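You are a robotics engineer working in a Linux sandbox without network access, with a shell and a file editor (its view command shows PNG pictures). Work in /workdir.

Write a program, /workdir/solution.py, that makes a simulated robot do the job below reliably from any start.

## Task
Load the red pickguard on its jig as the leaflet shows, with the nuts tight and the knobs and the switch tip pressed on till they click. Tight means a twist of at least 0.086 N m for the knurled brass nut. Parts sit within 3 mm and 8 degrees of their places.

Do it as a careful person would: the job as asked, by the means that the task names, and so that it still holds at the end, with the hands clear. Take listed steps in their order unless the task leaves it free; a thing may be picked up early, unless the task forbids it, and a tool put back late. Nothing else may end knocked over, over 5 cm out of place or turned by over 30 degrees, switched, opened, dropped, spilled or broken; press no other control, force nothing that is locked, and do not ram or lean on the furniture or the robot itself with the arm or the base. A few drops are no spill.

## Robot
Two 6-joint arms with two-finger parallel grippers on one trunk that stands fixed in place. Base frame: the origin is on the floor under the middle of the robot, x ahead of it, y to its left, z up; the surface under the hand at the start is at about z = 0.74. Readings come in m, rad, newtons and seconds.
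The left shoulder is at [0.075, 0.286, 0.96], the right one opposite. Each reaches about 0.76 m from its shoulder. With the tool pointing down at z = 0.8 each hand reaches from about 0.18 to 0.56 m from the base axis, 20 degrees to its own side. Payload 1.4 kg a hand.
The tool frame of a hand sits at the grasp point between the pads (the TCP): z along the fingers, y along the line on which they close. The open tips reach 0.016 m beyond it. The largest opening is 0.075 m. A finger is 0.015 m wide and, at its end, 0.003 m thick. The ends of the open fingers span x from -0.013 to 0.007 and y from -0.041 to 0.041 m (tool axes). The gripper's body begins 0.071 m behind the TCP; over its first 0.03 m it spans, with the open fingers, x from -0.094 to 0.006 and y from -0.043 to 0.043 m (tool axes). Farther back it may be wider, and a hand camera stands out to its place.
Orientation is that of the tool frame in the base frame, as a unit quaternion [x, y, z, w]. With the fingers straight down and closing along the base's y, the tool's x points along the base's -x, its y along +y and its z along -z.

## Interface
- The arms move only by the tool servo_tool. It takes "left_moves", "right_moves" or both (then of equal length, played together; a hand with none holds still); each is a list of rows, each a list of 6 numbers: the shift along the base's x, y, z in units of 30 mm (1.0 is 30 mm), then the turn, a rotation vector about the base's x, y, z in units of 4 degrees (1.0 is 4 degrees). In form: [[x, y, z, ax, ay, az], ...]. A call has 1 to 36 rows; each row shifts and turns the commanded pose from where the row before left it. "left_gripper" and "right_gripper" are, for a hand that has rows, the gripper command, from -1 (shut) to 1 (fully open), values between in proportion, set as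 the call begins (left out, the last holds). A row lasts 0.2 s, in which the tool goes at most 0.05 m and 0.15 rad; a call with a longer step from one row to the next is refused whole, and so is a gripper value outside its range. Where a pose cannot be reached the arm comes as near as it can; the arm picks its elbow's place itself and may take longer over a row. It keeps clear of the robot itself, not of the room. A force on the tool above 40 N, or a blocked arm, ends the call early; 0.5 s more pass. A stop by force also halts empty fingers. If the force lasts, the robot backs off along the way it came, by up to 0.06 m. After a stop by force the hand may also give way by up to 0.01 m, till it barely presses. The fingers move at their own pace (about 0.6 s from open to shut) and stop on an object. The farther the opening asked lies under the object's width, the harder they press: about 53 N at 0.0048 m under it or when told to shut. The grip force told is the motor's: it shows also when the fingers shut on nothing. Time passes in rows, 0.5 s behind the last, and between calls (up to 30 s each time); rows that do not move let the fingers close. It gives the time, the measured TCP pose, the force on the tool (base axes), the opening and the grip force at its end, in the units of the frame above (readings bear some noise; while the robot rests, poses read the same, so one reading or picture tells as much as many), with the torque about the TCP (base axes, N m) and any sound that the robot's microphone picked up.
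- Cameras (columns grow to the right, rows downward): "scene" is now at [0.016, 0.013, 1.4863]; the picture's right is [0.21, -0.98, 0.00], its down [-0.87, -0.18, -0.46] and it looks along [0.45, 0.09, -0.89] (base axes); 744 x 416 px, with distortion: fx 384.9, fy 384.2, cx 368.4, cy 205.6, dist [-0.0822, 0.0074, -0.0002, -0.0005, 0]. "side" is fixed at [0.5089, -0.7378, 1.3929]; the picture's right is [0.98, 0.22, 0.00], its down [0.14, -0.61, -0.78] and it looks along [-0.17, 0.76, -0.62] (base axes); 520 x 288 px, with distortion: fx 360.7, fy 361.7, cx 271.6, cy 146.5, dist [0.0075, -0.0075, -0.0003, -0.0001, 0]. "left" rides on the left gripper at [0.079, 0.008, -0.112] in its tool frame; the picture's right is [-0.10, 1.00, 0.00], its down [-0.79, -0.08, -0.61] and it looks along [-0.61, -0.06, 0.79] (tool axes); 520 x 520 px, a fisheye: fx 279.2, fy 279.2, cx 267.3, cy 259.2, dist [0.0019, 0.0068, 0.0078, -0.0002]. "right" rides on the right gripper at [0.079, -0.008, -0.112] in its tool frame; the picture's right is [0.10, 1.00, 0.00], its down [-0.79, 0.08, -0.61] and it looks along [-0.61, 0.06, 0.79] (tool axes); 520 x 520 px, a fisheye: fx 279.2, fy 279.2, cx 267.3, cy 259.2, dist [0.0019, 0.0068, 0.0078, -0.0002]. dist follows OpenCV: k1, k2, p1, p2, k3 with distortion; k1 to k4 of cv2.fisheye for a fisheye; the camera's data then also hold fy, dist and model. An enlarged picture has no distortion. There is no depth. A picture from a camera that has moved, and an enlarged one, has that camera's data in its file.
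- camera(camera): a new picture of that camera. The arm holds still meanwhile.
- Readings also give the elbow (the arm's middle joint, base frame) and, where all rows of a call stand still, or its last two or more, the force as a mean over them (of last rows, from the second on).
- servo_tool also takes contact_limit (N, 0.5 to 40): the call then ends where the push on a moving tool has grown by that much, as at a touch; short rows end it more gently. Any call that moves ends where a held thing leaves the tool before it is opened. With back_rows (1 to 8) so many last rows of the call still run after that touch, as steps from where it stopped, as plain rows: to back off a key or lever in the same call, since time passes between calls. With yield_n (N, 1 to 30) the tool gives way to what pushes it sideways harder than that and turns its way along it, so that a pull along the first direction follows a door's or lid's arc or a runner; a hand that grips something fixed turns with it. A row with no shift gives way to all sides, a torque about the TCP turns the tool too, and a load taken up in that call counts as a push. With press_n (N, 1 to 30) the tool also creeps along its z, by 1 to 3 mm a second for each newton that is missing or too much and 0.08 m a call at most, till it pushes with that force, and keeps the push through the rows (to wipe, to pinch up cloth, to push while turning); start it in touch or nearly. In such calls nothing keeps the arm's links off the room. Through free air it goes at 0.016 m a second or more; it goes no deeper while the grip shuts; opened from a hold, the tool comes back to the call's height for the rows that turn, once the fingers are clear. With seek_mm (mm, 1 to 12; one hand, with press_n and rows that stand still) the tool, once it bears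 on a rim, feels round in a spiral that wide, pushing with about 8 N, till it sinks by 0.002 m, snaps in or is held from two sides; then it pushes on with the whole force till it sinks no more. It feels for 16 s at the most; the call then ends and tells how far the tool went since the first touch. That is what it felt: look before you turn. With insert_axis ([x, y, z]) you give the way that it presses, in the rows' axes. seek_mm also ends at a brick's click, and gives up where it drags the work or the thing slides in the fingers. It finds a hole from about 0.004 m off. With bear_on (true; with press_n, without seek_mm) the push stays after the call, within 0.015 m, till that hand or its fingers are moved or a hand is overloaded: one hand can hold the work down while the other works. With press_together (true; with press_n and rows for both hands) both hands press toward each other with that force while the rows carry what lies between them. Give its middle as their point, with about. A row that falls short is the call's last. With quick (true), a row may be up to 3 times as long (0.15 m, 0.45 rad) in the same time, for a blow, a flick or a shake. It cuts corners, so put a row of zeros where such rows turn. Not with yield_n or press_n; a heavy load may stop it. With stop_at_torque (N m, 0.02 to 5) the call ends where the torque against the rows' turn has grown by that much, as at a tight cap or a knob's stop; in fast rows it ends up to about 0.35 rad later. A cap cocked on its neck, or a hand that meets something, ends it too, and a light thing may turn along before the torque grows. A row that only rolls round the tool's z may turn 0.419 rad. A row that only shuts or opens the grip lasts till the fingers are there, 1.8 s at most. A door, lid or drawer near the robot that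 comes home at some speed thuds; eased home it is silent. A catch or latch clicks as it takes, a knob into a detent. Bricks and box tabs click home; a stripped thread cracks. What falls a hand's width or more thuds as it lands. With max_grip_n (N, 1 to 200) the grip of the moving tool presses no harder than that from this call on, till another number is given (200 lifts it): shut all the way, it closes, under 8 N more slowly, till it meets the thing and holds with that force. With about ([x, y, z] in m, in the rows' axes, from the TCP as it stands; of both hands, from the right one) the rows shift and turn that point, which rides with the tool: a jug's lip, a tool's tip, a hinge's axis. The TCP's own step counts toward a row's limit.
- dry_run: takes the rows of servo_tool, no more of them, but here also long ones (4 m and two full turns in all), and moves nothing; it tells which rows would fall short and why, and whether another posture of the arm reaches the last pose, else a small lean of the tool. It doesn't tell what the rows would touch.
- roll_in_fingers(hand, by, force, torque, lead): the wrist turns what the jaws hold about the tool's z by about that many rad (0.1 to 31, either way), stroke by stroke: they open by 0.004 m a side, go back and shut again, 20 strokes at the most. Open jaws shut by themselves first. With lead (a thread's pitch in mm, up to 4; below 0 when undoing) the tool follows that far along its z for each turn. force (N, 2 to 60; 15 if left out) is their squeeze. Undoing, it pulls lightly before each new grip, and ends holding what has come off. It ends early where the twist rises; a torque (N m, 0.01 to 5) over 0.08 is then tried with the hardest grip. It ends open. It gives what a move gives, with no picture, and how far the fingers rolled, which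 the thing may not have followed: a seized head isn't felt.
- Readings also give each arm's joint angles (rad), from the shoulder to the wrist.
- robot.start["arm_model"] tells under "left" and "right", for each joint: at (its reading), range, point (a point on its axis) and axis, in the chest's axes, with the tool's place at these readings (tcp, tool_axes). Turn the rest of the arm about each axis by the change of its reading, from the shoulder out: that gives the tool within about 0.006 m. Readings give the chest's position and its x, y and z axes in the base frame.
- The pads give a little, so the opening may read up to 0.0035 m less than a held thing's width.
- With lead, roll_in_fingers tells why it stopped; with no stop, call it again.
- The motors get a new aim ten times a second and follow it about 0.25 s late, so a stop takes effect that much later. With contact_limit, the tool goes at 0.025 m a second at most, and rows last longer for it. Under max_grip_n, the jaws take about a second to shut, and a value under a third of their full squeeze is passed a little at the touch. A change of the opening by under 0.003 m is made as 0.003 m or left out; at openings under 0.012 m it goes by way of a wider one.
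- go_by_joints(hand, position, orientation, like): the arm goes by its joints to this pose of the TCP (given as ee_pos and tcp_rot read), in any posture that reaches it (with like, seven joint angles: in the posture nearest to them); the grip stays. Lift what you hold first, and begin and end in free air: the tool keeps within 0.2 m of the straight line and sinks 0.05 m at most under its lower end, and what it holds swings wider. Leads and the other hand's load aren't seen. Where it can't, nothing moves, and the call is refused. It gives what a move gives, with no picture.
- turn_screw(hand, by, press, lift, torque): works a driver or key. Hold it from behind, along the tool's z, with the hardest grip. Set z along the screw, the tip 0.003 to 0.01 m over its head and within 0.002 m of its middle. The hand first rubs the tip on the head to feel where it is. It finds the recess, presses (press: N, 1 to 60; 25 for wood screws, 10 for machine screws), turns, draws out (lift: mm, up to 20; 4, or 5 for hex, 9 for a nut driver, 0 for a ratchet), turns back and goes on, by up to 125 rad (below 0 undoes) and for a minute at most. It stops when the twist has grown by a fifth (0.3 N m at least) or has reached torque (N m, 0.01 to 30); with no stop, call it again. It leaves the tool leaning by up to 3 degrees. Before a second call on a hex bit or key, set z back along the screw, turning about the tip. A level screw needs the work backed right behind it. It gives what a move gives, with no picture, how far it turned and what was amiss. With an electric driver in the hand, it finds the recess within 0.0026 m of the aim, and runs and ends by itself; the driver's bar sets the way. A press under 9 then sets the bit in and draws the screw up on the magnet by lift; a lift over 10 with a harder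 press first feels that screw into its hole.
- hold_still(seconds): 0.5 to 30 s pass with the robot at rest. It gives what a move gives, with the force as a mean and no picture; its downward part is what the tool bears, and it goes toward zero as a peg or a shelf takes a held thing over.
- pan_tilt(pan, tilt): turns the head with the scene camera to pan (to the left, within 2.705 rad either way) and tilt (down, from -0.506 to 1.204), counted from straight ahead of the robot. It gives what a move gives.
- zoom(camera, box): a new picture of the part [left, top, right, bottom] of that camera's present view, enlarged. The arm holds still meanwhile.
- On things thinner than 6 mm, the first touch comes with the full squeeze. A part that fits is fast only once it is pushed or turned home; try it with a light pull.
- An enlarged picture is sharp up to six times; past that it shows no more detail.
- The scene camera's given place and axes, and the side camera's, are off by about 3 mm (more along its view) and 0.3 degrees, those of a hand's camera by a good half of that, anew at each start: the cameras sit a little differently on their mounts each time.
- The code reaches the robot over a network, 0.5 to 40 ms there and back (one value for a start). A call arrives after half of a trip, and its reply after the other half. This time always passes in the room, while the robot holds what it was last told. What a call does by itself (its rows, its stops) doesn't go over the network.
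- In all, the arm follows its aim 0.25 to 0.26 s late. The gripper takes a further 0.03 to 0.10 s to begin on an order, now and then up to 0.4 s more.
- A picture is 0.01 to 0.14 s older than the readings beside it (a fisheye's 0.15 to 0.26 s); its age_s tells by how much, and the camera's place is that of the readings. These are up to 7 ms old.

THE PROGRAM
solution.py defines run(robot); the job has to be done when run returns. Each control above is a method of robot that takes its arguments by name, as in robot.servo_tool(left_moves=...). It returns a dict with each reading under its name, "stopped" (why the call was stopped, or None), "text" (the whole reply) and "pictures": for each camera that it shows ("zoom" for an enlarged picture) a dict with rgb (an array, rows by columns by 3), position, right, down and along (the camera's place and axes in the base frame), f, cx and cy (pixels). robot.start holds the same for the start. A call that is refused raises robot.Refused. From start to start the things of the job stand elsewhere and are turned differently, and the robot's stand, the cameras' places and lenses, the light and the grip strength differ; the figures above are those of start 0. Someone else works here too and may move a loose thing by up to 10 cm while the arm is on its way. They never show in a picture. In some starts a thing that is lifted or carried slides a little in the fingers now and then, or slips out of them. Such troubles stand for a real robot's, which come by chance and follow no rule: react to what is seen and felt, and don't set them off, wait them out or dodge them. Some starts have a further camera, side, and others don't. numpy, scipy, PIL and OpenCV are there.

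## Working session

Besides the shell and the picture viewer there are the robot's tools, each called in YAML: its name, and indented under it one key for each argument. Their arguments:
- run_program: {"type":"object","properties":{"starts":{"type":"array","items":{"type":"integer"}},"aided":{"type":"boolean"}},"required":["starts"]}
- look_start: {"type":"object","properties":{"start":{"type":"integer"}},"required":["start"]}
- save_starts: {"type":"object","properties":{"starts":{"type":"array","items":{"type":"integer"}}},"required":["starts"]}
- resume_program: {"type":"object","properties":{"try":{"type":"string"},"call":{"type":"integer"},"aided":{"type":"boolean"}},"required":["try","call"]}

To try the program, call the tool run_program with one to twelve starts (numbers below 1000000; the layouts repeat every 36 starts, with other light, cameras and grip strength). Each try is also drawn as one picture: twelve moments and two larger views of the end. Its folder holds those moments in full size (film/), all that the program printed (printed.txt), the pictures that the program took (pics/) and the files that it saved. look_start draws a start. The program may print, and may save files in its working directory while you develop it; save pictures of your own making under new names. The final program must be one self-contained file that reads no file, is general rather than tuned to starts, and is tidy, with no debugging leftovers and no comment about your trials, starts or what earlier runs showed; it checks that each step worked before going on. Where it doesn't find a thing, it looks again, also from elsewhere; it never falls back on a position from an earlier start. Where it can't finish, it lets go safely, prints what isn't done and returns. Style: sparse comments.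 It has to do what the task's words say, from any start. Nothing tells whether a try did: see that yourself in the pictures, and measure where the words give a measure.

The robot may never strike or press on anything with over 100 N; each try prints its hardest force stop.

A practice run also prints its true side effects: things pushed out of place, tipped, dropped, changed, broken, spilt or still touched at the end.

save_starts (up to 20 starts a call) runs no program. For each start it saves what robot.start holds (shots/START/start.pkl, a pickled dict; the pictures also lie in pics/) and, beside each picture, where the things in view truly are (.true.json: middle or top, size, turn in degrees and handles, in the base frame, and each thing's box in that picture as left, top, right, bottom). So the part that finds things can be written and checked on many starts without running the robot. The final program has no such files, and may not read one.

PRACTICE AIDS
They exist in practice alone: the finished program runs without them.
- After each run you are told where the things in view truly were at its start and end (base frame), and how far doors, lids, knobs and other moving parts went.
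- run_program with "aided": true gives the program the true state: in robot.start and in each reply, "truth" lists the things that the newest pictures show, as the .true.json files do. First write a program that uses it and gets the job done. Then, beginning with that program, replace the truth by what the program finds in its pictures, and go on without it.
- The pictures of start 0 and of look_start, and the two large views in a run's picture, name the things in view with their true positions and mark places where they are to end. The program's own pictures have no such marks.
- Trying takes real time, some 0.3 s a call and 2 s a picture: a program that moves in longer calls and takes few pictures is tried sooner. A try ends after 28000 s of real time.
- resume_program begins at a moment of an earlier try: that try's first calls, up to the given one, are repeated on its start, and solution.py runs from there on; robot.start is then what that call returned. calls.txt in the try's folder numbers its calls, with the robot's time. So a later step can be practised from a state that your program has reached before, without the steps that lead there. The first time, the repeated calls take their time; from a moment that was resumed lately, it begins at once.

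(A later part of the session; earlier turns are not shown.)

run_program:
  starts: [6,12,10,16]
  aided: true

```text
start 6: the program ran to its end; ended at 895 s after 896 calls; force stops 0; side effects: guard cover0 is still touched; picture: runs/017_start6/film.png
truly, at the start (base frame, m): red pickguard middle [0.422, 0.332, 0.763], turned -90.0 degrees; bare single coil middle [0.538, -0.105, 0.749], turned -90.0 degrees; cream coil cover middle [0.623, -0.239, 0.749], turned -86.0 degrees; new potentiometer middle [0.353, -0.122, 0.758], turned 93.0 degrees; bare single coil middle [0.571, -0.225, 0.749], turned -115.0 degrees; cream coil cover middle [0.487, -0.245, 0.749], turned -109.0 degrees; new potentiometer middle [0.384, -0.293, 0.758], turned 117.0 degrees; bare single coil middle [0.46, -0.121, 0.749], turned 29.0 degrees; cream coil cover middle [0.314, -0.289, 0.749], turned 105.0 degrees; new potentiometer middle [0.281, -0.044, 0.758], turned 49.0 degrees; green blade switch middle [0.216, 0.121, 0.763], turned -69.0 degrees; knurled brass nut middle [0.384, -0.215, 0.742], turned -79.0 degrees; chrome dome knob middle [0.418, -0.232, 0.749], turned -14.0 degrees; knurled brass nut middle [0.214, -0.066, 0.742], turned 53.0 degrees; chrome dome knob middle [0.315, -0.181, 0.749], turned -102.0 degrees; knurled brass nut middle [0.433, -0.188, 0.742], turned 137.0 degrees
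truly, at the end (base frame, m): red pickguard middle [0.422, 0.332, 0.763], turned -90.0 degrees; bare single coil middle [0.444, 0.119, 0.771], turned -90.0 degrees; cream coil cover middle [0.383, 0.122, 0.793], turned -100.0 degrees; new potentiometer middle [0.353, -0.122, 0.758], turned 93.0 degrees; bare single coil middle [0.386, 0.119, 0.771], turned -100.0 degrees; cream coil cover middle [0.444, 0.118, 0.774], turned -90.0 degrees; new potentiometer middle [0.384, -0.293, 0.758], turned 117.0 degrees; bare single coil middle [0.504, 0.119, 0.771], turned 90.0 degrees; cream coil cover middle [0.505, 0.119, 0.774], turned 90.0 degrees; new potentiometer middle [0.281, -0.044, 0.758], turned 49.0 degrees; green blade switch middle [0.216, 0.121, 0.763], turned -69.0 degrees; knurled brass nut middle [0.384, -0.215, 0.742], turned -79.0 degrees; chrome dome knob middle [0.418, -0.232, 0.749], turned -14.0 degrees; knurled brass nut middle [0.214, -0.066, 0.742], turned 53.0 degrees; chrome dome knob middle [0.315, -0.181, 0.749], turned -102.0 degrees; knurled brass nut middle [0.433, -0.188, 0.742], turned 137.0 degrees
the cover does not go in
the cover does not go in
the cover does not go in
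896 895 real 1032 cpu 27

start 12: the program ran to its end; ended at 202 s after 109 calls; force stops 0; side effects: none; picture: runs/017_start12/film.png
truly, at the start (base frame, m): red pickguard middle [0.416, 0.27, 0.763], turned -80.0 degrees; bare single coil middle [0.554, -0.155, 0.749], turned -97.0 degrees; cream coil cover middle [0.497, -0.235, 0.749], turned -15.0 degrees; new potentiometer middle [0.335, -0.22, 0.758], turned -176.0 degrees; bare single coil middle [0.51, -0.143, 0.749], turned -91.0 degrees; cream coil cover middle [0.615, -0.297, 0.749], turned 12.0 degrees; new potentiometer middle [0.282, -0.342, 0.758], turned -173.0 degrees; bare single coil middle [0.388, -0.142, 0.749], turned -101.0 degrees; cream coil cover middle [0.536, -0.315, 0.749], turned -98.0 degrees; new potentiometer middle [0.417, -0.244, 0.758], turned -14.0 degrees; green blade switch middle [0.23, 0.261, 0.763], turned 79.0 degrees; knurled brass nut middle [0.307, -0.269, 0.742], turned 135.0 degrees; chrome dome knob middle [0.323, -0.177, 0.749], turned -62.0 degrees; knurled brass nut middle [0.24, 0.08, 0.742], turned -55.0 degrees; chrome dome knob middle [0.569, -0.238, 0.749], turned -125.0 degrees; knurled brass nut middle [0.288, -0.188, 0.742], turned 21.0 degrees
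truly, at the end (base frame, m): red pickguard middle [0.416, 0.27, 0.763], turned -80.0 degrees; bare single coil middle [0.554, -0.155, 0.749], turned -97.0 degrees; cream coil cover middle [0.497, -0.235, 0.749], turned -15.0 degrees; new potentiometer middle [0.335, -0.22, 0.758], turned -176.0 degrees; bare single coil middle [0.51, -0.143, 0.749], turned -91.0 degrees; cream coil cover middle [0.615, -0.297, 0.749], turned 12.0 degrees; new potentiometer middle [0.282, -0.342, 0.758], turned -173.0 degrees; bare single coil middle [0.505, 0.069, 0.771], turned -90.0 degrees; cream coil cover middle [0.536, -0.315, 0.749], turned -98.0 degrees; new potentiometer middle [0.417, -0.244, 0.758], turned -14.0 degrees; green blade switch middle [0.23, 0.261, 0.763], turned 79.0 degrees; knurled brass nut middle [0.307, -0.269, 0.742], turned 135.0 degrees; chrome dome knob middle [0.323, -0.177, 0.749], turned -62.0 degrees; knurled brass nut middle [0.24, 0.08, 0.742], turned -55.0 degrees; chrome dome knob middle [0.569, -0.238, 0.749], turned -125.0 degrees; knurled brass nut middle [0.288, -0.188, 0.742], turned 21.0 degrees
the left arm was stopped
n
    recover(job)
    ~~~~~~~^^^^^
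  File "solution.py", line 1443, in recover
    job.load=None; arm.resync(); arm.grip(arm.width+0.008); arm.move(above(arm.tool(),0.03))
                                                            ~~~~~~~~^^^^^^^^^^^^^^^^^^^^^^^^
  File "solution.py", line 1372, in g
    n = len(TAP.log); r = f(s, *a, **k); say('  ', name, '(%d)' % (len(TAP.log) - n), text(s, r, *a, **k)); return r
                          ~^^^^^^^^^^^^
  File "solution.py", line 749, in move
    raise Failed("the %s arm was stopped" % self.side)
<run_path>.Failed: the left arm was stopped

109 202 real 209 cpu 12

start 10: the program ran to its end; ended at 672 s after 491 calls; force stops 0; side effects: none; picture: runs/017_start10/film.png
truly, at the start (base frame, m): red pickguard middle [0.425, 0.381, 0.763], turned -80.0 degrees; bare single coil middle [0.681, -0.147, 0.749], turned 119.0 degrees; cream coil cover middle [0.349, -0.023, 0.749], turned -91.0 degrees; new potentiometer middle [0.235, 0.182, 0.758], turned -163.0 degrees; bare single coil middle [0.533, -0.027, 0.749], turned 140.0 degrees; cream coil cover middle [0.479, -0.181, 0.749], turned -115.0 degrees; new potentiometer middle [0.384, -0.244, 0.758], turned -165.0 degrees; bare single coil middle [0.42, -0.051, 0.749], turned -86.0 degrees; cream coil cover middle [0.326, -0.167, 0.749], turned 3.0 degrees; new potentiometer middle [0.361, -0.091, 0.758], turned -169.0 degrees; green blade switch middle [0.225, 0.262, 0.763], turned 119.0 degrees; knurled brass nut middle [0.23, 0.0, 0.742], turned 102.0 degrees; chrome dome knob middle [0.237, -0.245, 0.749], turned -85.0 degrees; knurled brass nut middle [0.238, -0.201, 0.742], turned 57.0 degrees; chrome dome knob middle [0.577, -0.119, 0.749], turned -116.0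 degrees; knurled brass nut middle [0.312, -0.11, 0.742], turned 170.0 degrees
truly, at the end (base frame, m): red pickguard middle [0.422, 0.134, 0.777], turned -90.0 degrees; bare single coil middle [0.385, 0.17, 0.771], turned 80.0 degrees; cream coil cover middle [0.445, 0.17, 0.774], turned 90.0 degrees; new potentiometer middle [0.385, 0.093, 0.78], turned -91.0 degrees; bare single coil middle [0.445, 0.169, 0.771], turned 90.0 degrees; cream coil cover middle [0.385, 0.17, 0.774], turned -100.0 degrees; new potentiometer middle [0.305, 0.057, 0.78], turned -90.0 degrees; bare single coil middle [0.504, 0.169, 0.771], turned 90.0 degrees; cream coil cover middle [0.504, 0.17, 0.774], turned -90.0 degrees; new potentiometer middle [0.34, 0.083, 0.78], turned -91.0 degrees; green blade switch middle [0.437, 0.076, 0.769], turned 40.0 degrees; knurled brass nut middle [0.23, 0.0, 0.742], turned 102.0 degrees; chrome dome knob middle [0.237, -0.245, 0.749], turned -85.0 degrees; knurled brass nut middle [0.238, -0.201, 0.742], turned 57.0 degrees; chrome dome knob middle [0.577, -0.119, 0.749], turned -116.0 degrees; knurled brass nut middle [0.312, -0.11, 0.742], turned 170.0 degrees
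491 672 real 696 cpu 28

start 16: the program ran to its end; ended at 260 s after 146 calls; force stops 0; side effects: none; picture: runs/017_start16/film.png
truly, at the start (base frame, m): red pickguard middle [0.475, 0.349, 0.763], turned -91.0 degrees; bare single coil middle [0.591, -0.095, 0.749], turned -107.0 degrees; cream coil cover middle [0.632, -0.235, 0.749], turned -138.0 degrees; new potentiometer middle [0.292, 0.013, 0.758], turned -93.0 degrees; bare single coil middle [0.429, -0.101, 0.749], turned -27.0 degrees; cream coil cover middle [0.525, -0.127, 0.749], turned 126.0 degrees; new potentiometer middle [0.282, 0.103, 0.758], turned 143.0 degrees; bare single coil middle [0.455, -0.036, 0.749], turned 179.0 degrees; cream coil cover middle [0.527, -0.287, 0.749], turned -94.0 degrees; new potentiometer middle [0.697, -0.156, 0.758], turned 74.0 degrees; green blade switch middle [0.303, 0.204, 0.763], turned 119.0 degrees; knurled brass nut middle [0.348, -0.243, 0.742], turned -51.0 degrees; chrome dome knob middle [0.53, -0.209, 0.749], turned -16.0 degrees; knurled brass nut middle [0.366, -0.198, 0.742], turned 160.0 degrees; chrome dome knob middle [0.715, -0.222, 0.749], turned 64.0 degrees; knurled brass nut middle [0.401, -0.184, 0.742], turned -23.0 degrees
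truly, at the end (base frame, m): red pickguard middle [0.475, 0.349, 0.763], turned -91.0 degrees; bare single coil middle [0.591, -0.095, 0.749], turned -107.0 degrees; cream coil cover middle [0.632, -0.235, 0.749], turned -138.0 degrees; new potentiometer middle [0.292, 0.013, 0.758], turned -93.0 degrees; bare single coil middle [0.555, 0.119, 0.771], turned -90.0 degrees; cream coil cover middle [0.525, -0.127, 0.749], turned 126.0 degrees; new potentiometer middle [0.282, 0.103, 0.758], turned 143.0 degrees; bare single coil middle [0.495, 0.119, 0.771], turned -90.0 degrees; cream coil cover middle [0.527, -0.287, 0.749], turned -94.0 degrees; new potentiometer middle [0.697, -0.156, 0.758], turned 74.0 degrees; green blade switch middle [0.303, 0.204, 0.763], turned 119.0 degrees; knurled brass nut middle [0.348, -0.243, 0.742], turned -51.0 degrees; chrome dome knob middle [0.53, -0.209, 0.749], turned -16.0 degrees; knurled brass nut middle [0.366, -0.198, 0.742], turned 160.0 degrees; chrome dome knob middle [0.715, -0.222, 0.749], turned 64.0 degrees; knurled brass nut middle [0.401, -0.184, 0.742], turned -23.0 degrees
the fingers did not close on the coil
the coil is out of reach
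146 260 real 263 cpu 16
```

```bash
cd /workdir && sed -n '/STEP/,$p' runs/017_start10/trace.txt | grep -E 'feel|PICK|fit insert|!' | cut -c1-230; sed -n '/STEP pickguard/,$p' runs/017_start10/trace.txt | cut -c1-130
```

```text
48 124 PICK coil left [419.9, -51.0, 740.0] w 14.8 lean 12 final
70 164    feel True -0.3,-0.1,-2.6 [0.1, 0.8, -0.0]
76 170    fit insert sup 0.57 n 133 [0.2, 0.3, -1.0] [1.0, 0.7, -0.1]
76 170 PICK coil left [532.9, -27.0, 740.0] w 14.8 lean 32 final
94 194    feel True 0.7,-0.7,-0.1 -0.4,-0.5,-2.0 0.0,-0.1,-2.3 [1.3, -0.3, 0.1]
100 199    fit insert sup 0.61 n 137 [-0.5, -0.5, -0.5] [-0.6, 0.0, 0.2]
100 199 PICK coil right [680.9, -147.0, 740.0] w 65.8 lean 50 via [438.6, -104.1]
125 242 PICK coil left [440.3, -103.4, 740.0] w 14.8 lean 22 final
154 284    feel True -0.6,0.3,-2.3 [0.9, 0.1, 0.1]
160 290    fit insert sup 0.59 n 135 [-0.4, 0.1, -0.1] [-0.1, -0.0, 0.1]
160 290 PICK cover left [325.9, -167.0, 740.0] w 18.2 lean -22 final
187 326    feel True -0.0,-0.2,-1.1 -0.0,-0.2,-1.1 -0.0,-0.2,-1.1 -0.3,-0.1,-2.9 [-1.6, -0.1, -0.1]
193 332    fit insert sup 0.74 n 132 [-0.6, -0.7, 0.4] [-1.1, -0.3, 0.2]
193 332 PICK cover left [348.9, -23.0, 740.0] w 18.2 lean -0 final
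223 370    feel True -0.5,-0.8,-1.2 -0.7,-1.0,-2.8 [-0.1, 0.5, -0.2]
229 375    fit insert sup 0.74 n 159 [-0.5, -1.7, 2.5] [-1.9, -0.2, 0.1]
229 375 PICK cover right [478.9, -181.0, 740.0] w 18.2 lean 32 final
267 420    feel False 1.7,1.7,0.7 1.7,1.7,0.9 1.3,1.8,0.9 1.3,1.7,0.7 1.3,1.8,0.5 1.3,1.7,0.5 1.3,1.9,0.7 1.4,1.9,0.8 0.8,1.1,0.1 0.8,1.1,0.1 0.8,1.1,-0.0 0.8,1.3,-0.1 [-2.5, 0.4, -0.1]
285 433    feel False -0.4,-1.1,-0.8 -0.2,-0.8,-0.6 -0.2,-0.7,-0.6 -0.3,-0.5,-0.4 -0.3,-0.6,-0.8 -0.3,-0.6,-1.1 -0.2,-0.3,-0.7 -0.3,-0.4,-1.0 -0.3,-0.3,-1.2 -0.4,-0.4,-1.5 -0.4,-0.3,-1.1 -0.2,-0.4,-1.2 [-1.6, 0.9, -0.1]
301 444    feel True -0.0,0.0,0.5 -0.0,0.0,0.5 -0.0,-0.1,0.2 -0.1,-0.1,0.2 -0.0,-0.1,0.2 -0.1,-0.2,-0.0 -0.1,-0.2,-0.4 0.1,0.0,-0.3 -0.6,-1.0,-3.3 [-1.3, 1.3, -0.1]
307 450    fit insert sup 0.69 n 148 [0.1, 0.5, -0.5] [0.3, 0.5, -0.6]
307 450 PICK pot left [237.7, 182.9, 740.0] w 9.5 lean -0 final
325 485    feel True 0.7,0.2,-3.7 [0.4, 0.9, -0.0]
331 490    fit insert sup 0.53 n 136 [0.4, 0.2, -0.3] [-0.4, -0.8, 0.1]
331 490 PICK pot left [363.8, -90.4, 740.0] w 9.5 lean -0 final
358 522    feel True -0.9,0.8,-2.9 [1.9, 0.4, -0.1]
364 527    fit insert sup 0.53 n 127 [0.4, -0.1, 0.4] [-0.8, -0.3, -0.6]
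364 527 PICK pot right [386.8, -243.2, 740.0] w 9.5 lean -0 final
387 561    feel True 0.2,0.4,-1.2 0.2,0.4,-1.3 -0.3,-0.6,-3.5 [-1.0, 0.6, 0.0]
393 566    fit insert sup 0.54 n 134 [0.4, 0.1, -0.2] [-0.1, -1.0, 0.1]
393 566 PICK switch left [224.9, 262.0, 740.0] w 11.8 lean -0 final
424 610    feel True 0.1,-0.3,-1.7 -0.1,-0.1,-2.1 [-1.2, -0.8, -0.1]
430 616    fit insert sup 0.66 n 127 [0.5, 0.4, 0.1] [0.1, -1.4, -0.1]
430 616 PICK pickguard left [425.0, 381.0, 762.0] w 25.5 lean -0 final
430 616 STEP pickguard (0, 0, 0)
430 616 PICK pickguard left [425.0, 381.0, 762.0] w 25.5 lean -0 final
432 623    fit see_loose sup 0.57 n 234 [-4.8, 4.0, -1.5] [0.2, -0.2, -0.1]
433 625    move (1) [0.3, -1.4, 0.7] [-0.0, 0.2, -0.3]
434 626    move (1) [-0.2, -0.3, 2.6] [-0.1, -0.0, 0.2]
440 630    settle (6) err 0.3 at [-0.0, -0.3, 2.6] [-0.2, -0.0, 0.1]
441 631    grip (1) 24.4
442 633    move (1) [-1.0, -1.3, -1.3] [0.1, 0.2, 0.1]
443 633    fit see_held sup 0.61 n 158 [0.5, 0.4, 0.1] [0.1, -0.2, 2.6]
445 637    fit fit_mounted sup 0.52 n 261 [0.7, -0.1, 0.9] [-0.0, 0.0, 0.1]
445 637    fit see_held sup 0.67 n 160 [0.3, -0.2, 0.3] [0.5, 0.3, 0.2]
445 637    sight (1) guard [-3.7, 1.6, 44.9] [0.9, 1.1, 0.1]
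446 639    move (1) [-2.2, 1.4, -1.2] [0.5, 0.7, 0.0]
447 639    fit fit_mounted sup 0.63 n 142 [0.1, -0.3, -0.7] [0.0, 0.0, -0.0]
447 639    fit see_held sup 0.65 n 163 [-0.1, 0.1, 0.1] [-0.0, 0.2, -0.2]
447 639    sight (1) guard [-2.8, 1.8, 36.8] [0.5, 0.8, -0.1]
453 643    settle (6) err 1.2 at [-1.1, 0.5, -0.1] [0.2, 0.4, -0.2]
455 644    fit fit_mounted sup 0.62 n 183 [-0.5, -0.2, -1.2] [0.0, -0.0, -0.0]
455 644    fit see_held sup 0.66 n 159 [0.1, -0.0, 0.3] [0.0, 0.2, 0.2]
455 644    sight (2) guard [-1.5, 0.6, 39.8] [0.2, 0.9, 0.0]
456 646    move (1) [-1.2, 1.8, -1.7] [0.6, 0.6, 0.1]
457 646    fit fit_mounted sup 0.66 n 114 [0.2, 0.1, 1.0] [0.0, 0.0, -0.0]
457 646    fit see_held sup 0.64 n 167 [-0.3, 0.2, -0.2] [0.0, 0.2, -0.2]
457 646    sight (1) guard [-2.0, 1.9, 27.1] [0.7, 0.8, -0.1]
463 650    settle (6) err 1.7 at [-1.5, 0.7, -1.3] [0.5, 0.6, -0.2]
465 651    fit fit_mounted sup 0.72 n 117 [-0.2, -0.2, 0.2] [0.0, 0.0, -0.0]
465 651    fit see_held sup 0.64 n 164 [-0.1, -0.1, 0.2] [0.0, 0.1, 0.0]
465 651    sight (2) guard [-1.3, 0.8, 30.4] [0.5, 0.7, -0.1]
466 653    move (1) [-0.8, 0.1, 0.4] [0.2, 0.2, 0.1]
467 653    fit fit_mounted sup 0.66 n 132 [0.1, -0.1, 0.3] [0.0, -0.0, 0.0]
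467 653    fit see_held sup 0.66 n 155 [-0.0, 0.0, 0.1] [-0.0, 0.0, 0.0]
467 653    sight (1) guard [-0.8, 0.4, 21.6] [0.1, 0.3, 0.1]
473 657    settle (6) err 2.4 at [-2.2, 1.0, -1.8] [1.2, 0.1, -0.1]
475 658    fit fit_mounted sup 0.67 n 132 [-0.2, 0.6, -0.0] [0.0, -0.0, -0.0]
475 658    fit see_held sup 0.64 n 155 [0.1, 0.1, 0.2] [0.1, 0.1, 0.0]
475 658    sight (2) guard [-1.8, 0.7, 20.6] [1.2, 0.2, -0.0]
476 660    move (1) [-1.2, 0.8, -0.0] [0.4, 0.2, 0.1]
477 660    fit fit_mounted sup 0.74 n 132 [0.6, 0.4, 0.4] [0.0, -0.0, 0.1]
477 660    fit see_held sup 0.69 n 156 [-0.1, 0.1, 0.0] [-0.0, 0.1, 0.0]
477 660    sight (1) guard [-1.8, 0.7, 15.6] [0.4, 0.3, 0.0]
483 664    settle (6) err 2.0 at [-0.4, 2.0, -1.8] [1.6, -0.2, 0.3]
485 665    fit fit_mounted sup 0.71 n 144 [-0.4, -0.4, -0.6] [0.0, -0.0, -0.1]
485 665    fit see_held sup 0.67 n 159 [-0.1, -0.2, 0.1] [0.1, 0.3, 0.0]
485 665    sight (2) guard [-0.0, 2.4, 16.2] [1.6, 0.0, 0.4]
486 668    move (1) [0.5, -0.3, 1.9] [0.0, -0.2, 0.2]
487 668    fit fit_mounted sup 0.60 n 253 [0.2, 0.9, -0.4] [0.1, -0.1, 0.1]
487 668    fit see_held sup 0.65 n 125 [-0.1, 0.1, -0.1] [0.1, -0.1, -0.0]
487 668    sight (1) guard [0.5, -0.9, 5.5] [0.0, -0.3, 0.1]
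489 670    grip (1) 35.4
490 672    move (1) [0.2, -0.1, 0.1] [-0.0, -0.2, -0.0]
491 672    fit fit_mounted sup 0.58 n 343 [-0.1, -0.6, 0.1] [-0.0, 0.1, 0.0]
491 672    sight (1) 
491 672    fit lay_guard sup 0.71 n 174 [1.1, -1.7, -0.1] [0.5, -0.3, -0.1]
491 672 real 696 cpu 28
```

```bash
cd /workdir && sed -n '/STEP/,$p' runs/017_start6/trace.txt | grep -E 'feel|PICK|fit insert|!' | cut -c1-230 | head -22; echo S12; tail -32 runs/017_start12/trace.txt | head -20 | cut -c1-250; echo S16; sed -n '/STEP/,$p' runs/017_start16/trace.txt | grep -E 'feel' | cut -c1-230;  tail -16 runs/017_start16/trace.txt | cut -c1-200
```

```text
48 124 PICK coil left [459.9, -121.0, 740.0] w 65.8 lean 32 final
93 180    feel True -1.1,0.0,-0.9 -0.4,-0.0,-1.5 -0.3,0.2,-1.4 0.2,-0.1,-1.4 0.8,-0.3,-3.5 [-0.8, 0.1, -0.2]
99 185    fit insert sup 0.62 n 139 [-0.5, 0.5, 0.2] [-0.2, -1.1, 0.3]
99 185 PICK coil right [537.9, -105.0, 740.0] w 14.8 lean 32 final
124 223    feel True 0.1,0.1,-1.9 -0.2,-0.1,-3.2 [0.1, 0.1, -0.2]
130 228    fit insert sup 0.62 n 134 [-0.2, 0.4, -0.9] [0.6, -0.0, -0.3]
130 228 PICK coil right [570.9, -225.0, 740.0] w 65.8 lean 32 final
156 258    feel True -0.1,-0.1,-2.2 [-1.5, 0.0, -0.3]
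162 263    fit insert sup 0.66 n 139 [-0.4, 0.5, 0.2] [-0.3, -0.7, 0.3]
162 263 PICK cover left [313.9, -289.0, 740.0] w 18.2 lean 42 final
187 310    feel True -0.1,-0.1,0.1 0.0,-0.1,-0.2 -0.4,0.3,-0.5 -0.5,0.3,-1.1 1.0,-0.7,-0.9 -1.0,1.0,-3.5 [-0.1, 1.4, 0.0]
193 315    fit insert sup 0.64 n 148 [-0.1, 1.6, -0.6] [0.7, 0.0, 0.3]
193 315 PICK cover right [486.9, -245.0, 740.0] w 18.2 lean 32 final
220 353    feel False 1.0,0.7,0.7 0.7,0.5,0.1 0.7,0.5,0.1 0.7,0.5,-0.2 0.4,0.7,-0.1 0.4,0.8,-0.1 0.4,0.8,0.2 0.5,0.8,0.3 0.5,0.8,0.3 0.4,0.8,0.1 0.5,0.8,0.3 0.2,0.6,0.4 [-0.3, -0.0, -0.2]
230 360    feel True 0.4,0.5,1.3 -0.5,-1.4,-2.1 [0.6, 0.1, -0.2]
236 366    fit insert sup 0.70 n 148 [-0.5, -3.4, 0.1] [-0.8, -0.2, -0.3]
236 366 PICK cover right [622.9, -239.0, 740.0] w 70.0 lean 32 final
279 410    feel False -0.1,0.2,0.7 0.3,0.7,0.6 0.6,0.7,0.6 0.4,0.5,0.4 0.5,0.8,1.0 0.4,0.7,0.7 0.4,0.7,0.9 0.4,0.7,0.9 0.5,0.9,1.1 0.5,0.7,0.9 0.3,0.5,0.7 0.4,0.5,0.8 [-1.1, -0.1, 0.1]
304 428    feel False -0.6,-0.3,0.9 -0.6,-0.4,1.0 -0.3,-0.7,0.9 -0.1,-0.4,0.5 1.3,1.4,1.5 0.8,1.1,0.8 0.8,1.1,0.4 0.9,1.2,0.7 0.5,0.7,0.7 0.5,0.6,0.5 0.3,0.4,0.3 0.6,0.6,0.9 [-0.4, 0.8, 0.1]
325 442    feel False -0.3,-0.1,0.3 -0.4,-0.3,-0.3 -0.3,-0.1,-0.3 0.1,0.6,0.3 0.2,0.7,0.1 0.2,0.6,0.0 0.2,0.6,0.0 0.1,0.4,-0.2 0.2,0.6,0.4 0.1,0.4,0.2 0.1,0.5,0.2 0.4,0.9,0.3 [-0.7, 1.3, -0.0]
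349 459    feel False -0.1,0.0,0.6 0.1,0.1,0.7 0.0,0.1,0.7 0.1,0.1,0.8 0.0,0.1,0.8 0.0,0.1,0.8 0.1,0.2,0.7 0.1,0.2,0.5 0.1,0.2,0.5 0.1,0.2,0.5 0.1,0.2,0.3 -0.1,-0.1,0.5 [0.2, 0.0, 0.2]
369 474    feel False 0.1,0.3,0.9 0.1,0.3,0.7 -0.0,0.1,0.6 0.2,0.2,0.6 0.2,0.3,0.3 0.3,0.3,0.4 0.3,0.3,0.3 0.3,0.3,0.3 0.3,0.3,0.3 0.3,0.2,0.3 0.3,0.2,0.3 0.4,0.4,0.3 [-0.1, 0.3, -0.1]
S12
    self.let_go(arm)
    ~~~~~~~~~~~^^^^^
  File "solution.py", line 1208, in let_go
    arm.move(above(arm.tool(), height), 0.008, still=2)
    ~~~~~~~~^^^^^^^^^^^^^^^^^^^^^^^^^^^^^^^^^^^^^^^^^^^
  File "solution.py", line 1372, in g
    n = len(TAP.log); r = f(s, *a, **k); say('  ', name, '(%d)' % (len(TAP.log) - n), text(s, r, *a, **k)); return r
                          ~^^^^^^^^^^^^
  File "solution.py", line 749, in move
    raise Failed("the %s arm was stopped" % self.side)
<run_path>.Failed: the left arm was stopped

During handling of the above exception, another exception occurred:

Traceback (most recent call last):
  File "solution.py", line 1402, in harness
    try: main(TAP)
         ~~~~^^^^^
  File "solution.py", line 1463, in main
    recover(job)
S16
77 171    feel True 0.6,-0.3,-1.2 -0.9,0.1,-3.6 [0.6, 0.1, -0.0]
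140 255    feel True 0.1,-0.2,-0.8 -0.4,0.3,-3.5 [0.4, -0.5, -0.2]
132 249    sight (2) part-point [0.1, -0.5, 2.0] -0.1
138 253    settle (6) err 0.1 at [0.6, -0.3, 1.5] [0.2, -0.7, -0.1]
140 255    feel True 0.1,-0.2,-0.8 -0.4,0.3,-3.5 [0.4, -0.5, -0.2]
141 256    descend (1) above -0.1 F [-0.5, 0.5, 3.3]
142 256    fit fit_mounted sup 0.67 n 321 [-0.7, -0.2, -1.0] [0.1, -0.0, -0.1]
142 256    fit see_held sup 0.67 n 120 [-0.3, -0.0, 0.0] [-0.1, 0.4, -0.0]
142 256    sight (1) part-point [-0.3, 0.5, -8.1] -0.1
144 258    grip (1) 74.6
145 260    move (1) [-0.2, -0.1, 1.2] [-0.0, -0.0, -0.0]
146 260    fit fit_mounted sup 0.66 n 352 [-0.3, -0.6, -0.2] [0.0, 0.0, -0.0]
146 260    sight (1) 
146 260    fit insert sup 0.68 n 137 [-0.8, 0.4, 0.1] [0.0, 0.1, -0.2]
146 260    fit refit sup 0.68 n 137 [-0.7, 0.4, 0.0] [-0.0, -0.0, -0.2]
146 260 STEP coil (-38, 34, 80)
146 260 FAILED the coil is out of reach
146 260 real 263 cpu 16
```

```bash
cd /workdir/dev; wc -l p*.py d_*.py; cat mk.sh; cat p0_kin.py p1_cam.py p2_shape.py
```

```text
  139 p0_kin.py
   68 p1_cam.py
  128 p2_shape.py
  117 p3_fit.py
  107 p4_things.py
   48 p5_find.py
  233 p6_arm.py
  180 p7_plan.py
  310 p8_job.py
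   78 d_log.py
   57 d_x1.py
   23 d_x2.py
 1488 total
#!/bin/bash
cd /workdir/dev; cat p0_kin.py p1_cam.py p2_shape.py p3_fit.py p4_things.py p5_find.py p6_arm.py p7_plan.py p8_job.py "$@" > ../solution.py; python -c "import ast;ast.parse(open('/workdir/solution.py').read())"
from collections import namedtuple

import numpy as np
import cv2
from scipy.optimize import least_squares
from scipy.spatial import ConvexHull
from scipy.spatial.transform import Rotation

PI = np.pi
SIDES = ("left", "right")
DOWN = np.diag([-1.0, 1.0, -1.0])


def rot(v):
    return Rotation.from_rotvec(np.array(v, float)).as_matrix()


def rotvec(R):
    return Rotation.from_matrix(R).as_rotvec()


def rot_z(a):
    c, s = np.cos(a), np.sin(a)
    return np.array([[c, -s, 0], [s, c, 0], [0, 0, 1.0]])


def rot_y(a):
    c, s = np.cos(a), np.sin(a)
    return np.array([[c, 0, s], [0, 1.0, 0], [-s, 0, c]])


def rot_x(a):
    c, s = np.cos(a), np.sin(a)
    return np.array([[1.0, 0, 0], [0, c, -s], [0, s, c]])


def pose(p=(0, 0, 0), R=None):
    T = np.eye(4)
    T[:3, 3] = p
    if R is not None:
        T[:3, :3] = R
    return T


def flat_pose(x, y, z, yaw):
    return pose((x, y, z), rot_z(yaw))


def inv(T):
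    return pose(-T[:3, :3].T @ T[:3, 3], T[:3, :3].T)


def apply(T, pts):
    return np.asarray(pts) @ T[:3, :3].T + T[:3, 3]


def shifted(T, d):
    return pose(T[:3, 3] + np.asarray(d), T[:3, :3])


def yaw_of(T):
    return np.arctan2(T[1, 0], T[0, 0])


def wrap(a, period=2 * PI):
    return (a + period / 2) % period - period / 2


def norm(v):
    return float(np.linalg.norm(v))


# Joint values used here: base yaw, shoulder, elbow, wrist pitch, wrist lean, wrist roll.
JOINT_LOW = np.array([-2.55, -1.535, 0.035, -1.535, -1.535, -2.059])
JOINT_HIGH = np.array([2.55, 2.059, 3.054, 1.535, 1.535, 2.059])
UPPER, FORE, FORE_BEND = 0.264, np.hypot(0.245, 0.06), np.arctan2(0.06, 0.245)
WRIST_DROP, WRIST_IN_TOOL = 0.074, np.array([-0.044, 0.0, -0.1663])
ARM_ROOT = {"left": np.array([0.06, 0.3, 0.96]), "right": np.array([0.06, -0.3, 0.96])}


def arm_points(side, q):
    """Shoulder, elbow, wrist pitch joint and wrist centre, and the tool's pose."""
    Z = rot_z(q[0])
    bend, pitch = q[1] + q[2] - PI / 2 - FORE_BEND, q[1] + q[2] + q[3] - PI
    shoulder = ARM_ROOT[side] + Z @ [0.02, 0, 0]
    elbow = shoulder + Z @ [UPPER * np.sin(q[1]), 0, UPPER * np.cos(q[1])]
    knuckle = elbow + Z @ [FORE * np.cos(bend), 0, -FORE * np.sin(bend)]
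    wrist = knuckle + Z @ rot_y(pitch) @ [0, 0, -WRIST_DROP]
    R = Z @ rot_y(pitch) @ rot_x(q[4]) @ rot_z(q[5]) @ DOWN
    return np.array([shoulder, elbow, knuckle, wrist]), pose(wrist - R @ WRIST_IN_TOOL, R)


def fk(side, q):
    return arm_points(side, q)[1]


def ik(side, T):
    """Joint values for one pose or a stack of poses; NaN where it is out of reach."""
    R = T[..., :3, :3]
    w = T[..., :3, 3] + R @ WRIST_IN_TOOL - ARM_ROOT[side]
    q1 = np.arctan2(w[..., 1], w[..., 0])
    c, s = np.cos(q1)[..., None], np.sin(q1)[..., None]
    M = R @ DOWN
    m0, m1, m2 = c * M[..., 0, :] + s * M[..., 1, :], c * M[..., 1, :] - s * M[..., 0, :], M[..., 2, :]
    pitch = np.arctan2(m0[..., 2], m2[..., 2])
    q5 = np.arcsin(np.clip(-m1[..., 2], -1, 1))
    q6 = np.arctan2(m1[..., 0], m1[..., 1])
    r = np.hypot(w[..., 0], w[..., 1]) - 0.02 + WRIST_DROP * np.sin(pitch)
    h = w[..., 2] + WRIST_DROP * np.cos(pitch)
    with np.errstate(invalid="ignore"):
        bend = np.arccos((r * r + h * h - UPPER ** 2 - FORE ** 2) / (2 * UPPER * FORE))
    q2 = np.arctan2(r, h) - np.arctan2(FORE * np.sin(bend), UPPER + FORE * np.cos(bend))
    q3 = bend + FORE_BEND
    return np.stack([q1, q2, q3, pitch + PI - q2 - q3, q5, q6], -1)


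def joint_margin(q):
    """Distance to the nearest joint stop or to the stretched elbow; -1 where out of reach."""
    m = np.minimum(q - JOINT_LOW, JOINT_HIGH - q).min(-1)
    return np.nan_to_num(np.minimum(m, 0.5 * (q[..., 2] - FORE_BEND - 0.2)), nan=-1.0)


def jacobian(side, q, point=(0, 0, 0)):
    """Motion of a point given in the tool's axes, and the tool's turn, for each joint."""
    (shoulder, elbow, knuckle, wrist), T = arm_points(side, q)
    Z = rot_z(q[0])
    axes = np.array([Z[:, 2], Z[:, 1], Z[:, 1], Z[:, 1], Z @ rot_y(q[1] + q[2] + q[3] - PI)[:, 0], -T[:3, 2]])
    origins = np.array([ARM_ROOT[side], shoulder, elbow, knuckle, wrist, wrist])
    return np.vstack([np.cross(axes, apply(T, point) - origins).T, axes.T])


def gravity_torque(side, q):
    (shoulder, elbow, knuckle, wrist), T = arm_points(side, q)
    centres = np.array([(shoulder + elbow) / 2, (elbow + knuckle) / 2, (knuckle + wrist) / 2, wrist,
                        apply(T, [-0.04, 0, -0.09])])
    weights = 9.81 * np.array([1.2, 1.0, 0.45, 0.4, 0.75])
    ahead = rot_z(q[0])[:, 0]
    pitching = [weights[k:] @ ((centres[k:] - joint) @ ahead) for k, joint in enumerate((shoulder, elbow, knuckle))]
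    return np.r_[0, pitching, -weights[4] * jacobian(side, q, [-0.04, 0, -0.09])[2, 4:]]


class View:
    """A picture with its lens and the camera's pose (x right, y down, z along the view)."""

    def __init__(self, data):
        self.rgb = np.ascontiguousarray(data["rgb"])
        self.h, self.w = self.rgb.shape[:2]
        axes = np.array([data["right"], data["down"], data["along"]], float).T
        self.T = pose(data["position"], Rotation.from_matrix(axes).as_matrix())
        self.f = np.array([data["f"], data.get("fy", data["f"])], float)
        self.c = np.array([data["cx"], data["cy"]], float)
        self.model = data.get("model")
        self.dist = np.array(data.get("dist", np.zeros(5)), float)
        self.tool = None

    def pixels(self, pts):
        """Pixels of points given in the camera's own axes."""
        k = self.dist
        if self.model == "fisheye":
            r = np.maximum(np.hypot(pts[..., 0], pts[..., 1]), 1e-9)
            t = np.arctan2(r, pts[..., 2])
            t2 = t * t
            xy = pts[..., :2] * (t * (1 + t2 * (k[0] + t2 * (k[1] + t2 * (k[2] + t2 * k[3])))) / r)[..., None]
        else:
            xy = pts[..., :2] / np.maximum(pts[..., 2:], 1e-3)
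            if self.model:
                r2 = np.minimum((xy * xy).sum(-1, keepdims=True), 3.0)
                xy = xy * (1 + r2 * (k[0] + r2 * k[1]))
        return xy * self.f + self.c

    def project(self, pts):
        return self.pixels(apply(inv(self.T), pts))

    def inside(self, uv, border=0):
        return ((uv[..., 0] >= border) & (uv[..., 0] <= self.w - 1 - border)
                & (uv[..., 1] >= border) & (uv[..., 1] <= self.h - 1 - border))

    def on_plane(self, uv, z):
        """Where the rays of these pixels of an enlarged picture meet a level plane."""
        xy = (np.asarray(uv, float) - self.c) / self.f
        rays = np.concatenate([xy, np.ones_like(xy[..., :1])], -1) @ self.T[:3, :3].T
        return self.T[:3, 3] + rays * ((z - self.T[2, 3]) / rays[..., 2:])

    def sample(self, uv, image=None):
        uv = np.asarray(uv, np.float32)
        grid = uv if uv.ndim == 3 else uv[None]
        out = cv2.remap(self.rgb if image is None else image, grid[..., 0], grid[..., 1],
                        cv2.INTER_LINEAR, borderMode=cv2.BORDER_REPLICATE)
        return out if uv.ndim == 3 else out[0]


def level_view(views, z, low, high, cell):
    """Pictures from one place joined into one that looks straight down on a part of the plane at z."""
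    eye = views[0].T[:3, 3]
    rows, columns = np.ceil((np.array(high) - low) / cell).astype(int)
    flat = View(dict(rgb=np.zeros((rows, columns, 3), np.uint8), position=eye, right=[0, -1, 0], down=[-1, 0, 0],
                     along=[0, 0, -1], f=(eye[2] - z) / cell, cx=(high[1] - eye[1]) / cell, cy=(high[0] - eye[0]) / cell))
    pts = flat.on_plane(np.stack(np.meshgrid(np.arange(columns), np.arange(rows)), -1), z).astype(np.float32)
    total, weights = np.zeros((rows, columns, 3), np.float32), np.zeros((rows, columns), np.float32)
    for view in views:
        uv = view.project(pts).astype(np.float32)
        weight = np.clip(np.minimum(uv, [view.w - 1, view.h - 1] - uv).min(-1), 0, 40).astype(np.float32) ** 2
        total += view.sample(uv) * weight[..., None]
        weights += weight
    flat.rgb, flat.covered = (total / np.maximum(weights, 1e-6)[..., None] + 0.5).astype(np.uint8), weights > 0
    flat.cell = cell
    return flat


MM = 0.001


def ring(r, n=24, centre=(0, 0), start=0.0):
    a = start + np.arange(n) * 2 * PI / n
    return np.c_[centre[0] + r * np.cos(a), centre[1] + r * np.sin(a)]


def rectangle(x0, x1, y0, y1):
    return np.array([[x0, y0], [x1, y0], [x1, y1], [x0, y1]], float)


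def box(length, width):
    return rectangle(-length / 2, length / 2, -width / 2, width / 2)


def stadium(length, width, n=10):
    a = np.linspace(-PI / 2, PI / 2, n + 1)
    end = np.c_[(length - width) / 2 + width / 2 * np.cos(a), width / 2 * np.sin(a)]
    return np.vstack([end, -end])


def tapered(half_length, half_width, straight, end):
    half = np.array([[straight, -half_width], [half_length, -end], [half_length, end], [straight, half_width]])
    return np.vstack([half, -half])


def placed(outline, x, y, degrees=0.0):
    return outline @ rot_z(np.radians(degrees))[:2, :2].T + [x, y]


def raised(outline, z):
    return np.c_[outline, np.full(len(outline), z)]


def loft(*levels):
    return np.array([raised(outline, z) for outline, z in levels])


def prism(outline, z0, z1):
    return loft((outline, z0), (outline, z1))


def lathe(*profile, n=28):
    return loft(*[(ring(r, n), z) for r, z in profile])


def unit(v):
    return v / np.linalg.norm(v, axis=-1, keepdims=True)


def line_samples(a, b, step, polarity, face1, face2, crease):
    """Rows of position, direction, polarity, the two faces' normals and a flag for sharp edges."""
    n = max(1, int(norm(b - a) / step + 0.437))
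    margin = 0.06 if n > 1 else 0.0
    return [np.r_[(a + (b - a) * s) * MM, unit(b - a), polarity, face1, face2, crease]
            for s in margin + (1 - 2 * margin) * (np.arange(n) + 0.5) / n]


def mark(outline, z, polarity=0, step=2.0, closed=True, face=(0, 0, 1)):
    """Edges of an anticlockwise outline on a level face; polarity +1 if it is brighter inside, -1 if darker."""
    pts = raised(outline, z)
    pairs = zip(pts, np.roll(pts, -1, 0) if closed else pts[1:])
    return np.array([row for a, b in pairs for row in line_samples(a, b, step, polarity * face[2], face, face, 1)])


def side_normals(body):
    return unit(np.cross(np.roll(body, -1, 1)[:-1] - body[:-1], body[1:] - body[:-1]))


def body_edges(body, step, creases):
    n = body.shape[1]
    faces = np.vstack([np.tile([0, 0, -1.0], (1, n, 1)), side_normals(body), np.tile([0, 0, 1.0], (1, n, 1))])
    rows = []
    for level, pts in enumerate(body):
        for i in range(n):
            pairs = [(pts[(i + 1) % n], faces[level, i], faces[level + 1, i])]
            if level + 1 < len(body):
                pairs.append((body[level + 1, i], faces[level + 1, i - 1], faces[level + 1, i]))
            for end, one, two in pairs:
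                rows += line_samples(pts[i], end, step, 0, one, two, creases and one @ two < 0.6)
    return np.array(rows)


class Solid:
    """A convex body as the planes round it, from its corners in mm."""

    def __init__(self, corners):
        self.corners = np.reshape(corners, (-1, 3)) * MM
        planes = np.unique(ConvexHull(self.corners).equations.round(7), axis=0)
        self.normals, self.offsets = planes[:, :3], -planes[:, 3]

    def distance(self, pts):
        return (pts @ self.normals.T - self.offsets).max(-1)

    def hides(self, eye, pts, grow=-0.00005):
        depth = self.offsets + grow - pts @ self.normals.T
        speed = (eye - pts) @ self.normals.T
        speed[np.abs(speed) < 1e-12] = 1e-12
        t = depth / speed
        return np.where(speed < 0, t, 0).max(1, initial=0) < np.where(speed > 0, t, 1).min(1, initial=1)


class Shape:
    """A thing's convex bodies with the edges that a camera can see on it; bulk only takes up room."""

    def __init__(self, bodies, marks=(), bulk=(), step=2.0, creases=True):
        self.solids = [Solid(body) for body in list(bodies) + list(bulk)]
        self.edges = np.vstack([body_edges(body, step, creases) for body in bodies] + list(marks))
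        self.corners = np.vstack([solid.corners for solid in self.solids])
        self.centre = (self.corners.min(0) + self.corners.max(0)) / 2
        self.radius = np.linalg.norm(self.corners - self.centre, axis=1).max()

    def hides(self, eye, pts, grow=-0.00005):
        hidden = np.zeros(len(pts), bool)
        near = np.linalg.norm(np.cross(unit(pts - eye), self.centre - eye), axis=1) < self.radius + 0.002
        if near.any():
            hidden[near] = np.any([solid.hides(eye, pts[near], grow) for solid in self.solids], 0)
        return hidden

    def shown(self, eye):
        """Which edge samples can be seen from this point in the shape's own axes."""
        e = self.edges
        one, two = (((eye - e[:, :3]) * e[:, k:k + 3]).sum(1) > 0 for k in (7, 10))
        keep = np.flatnonzero((one != two) | (one & (e[:, 13] > 0)))
        return keep[~self.hides(eye, e[keep, :3])]
```

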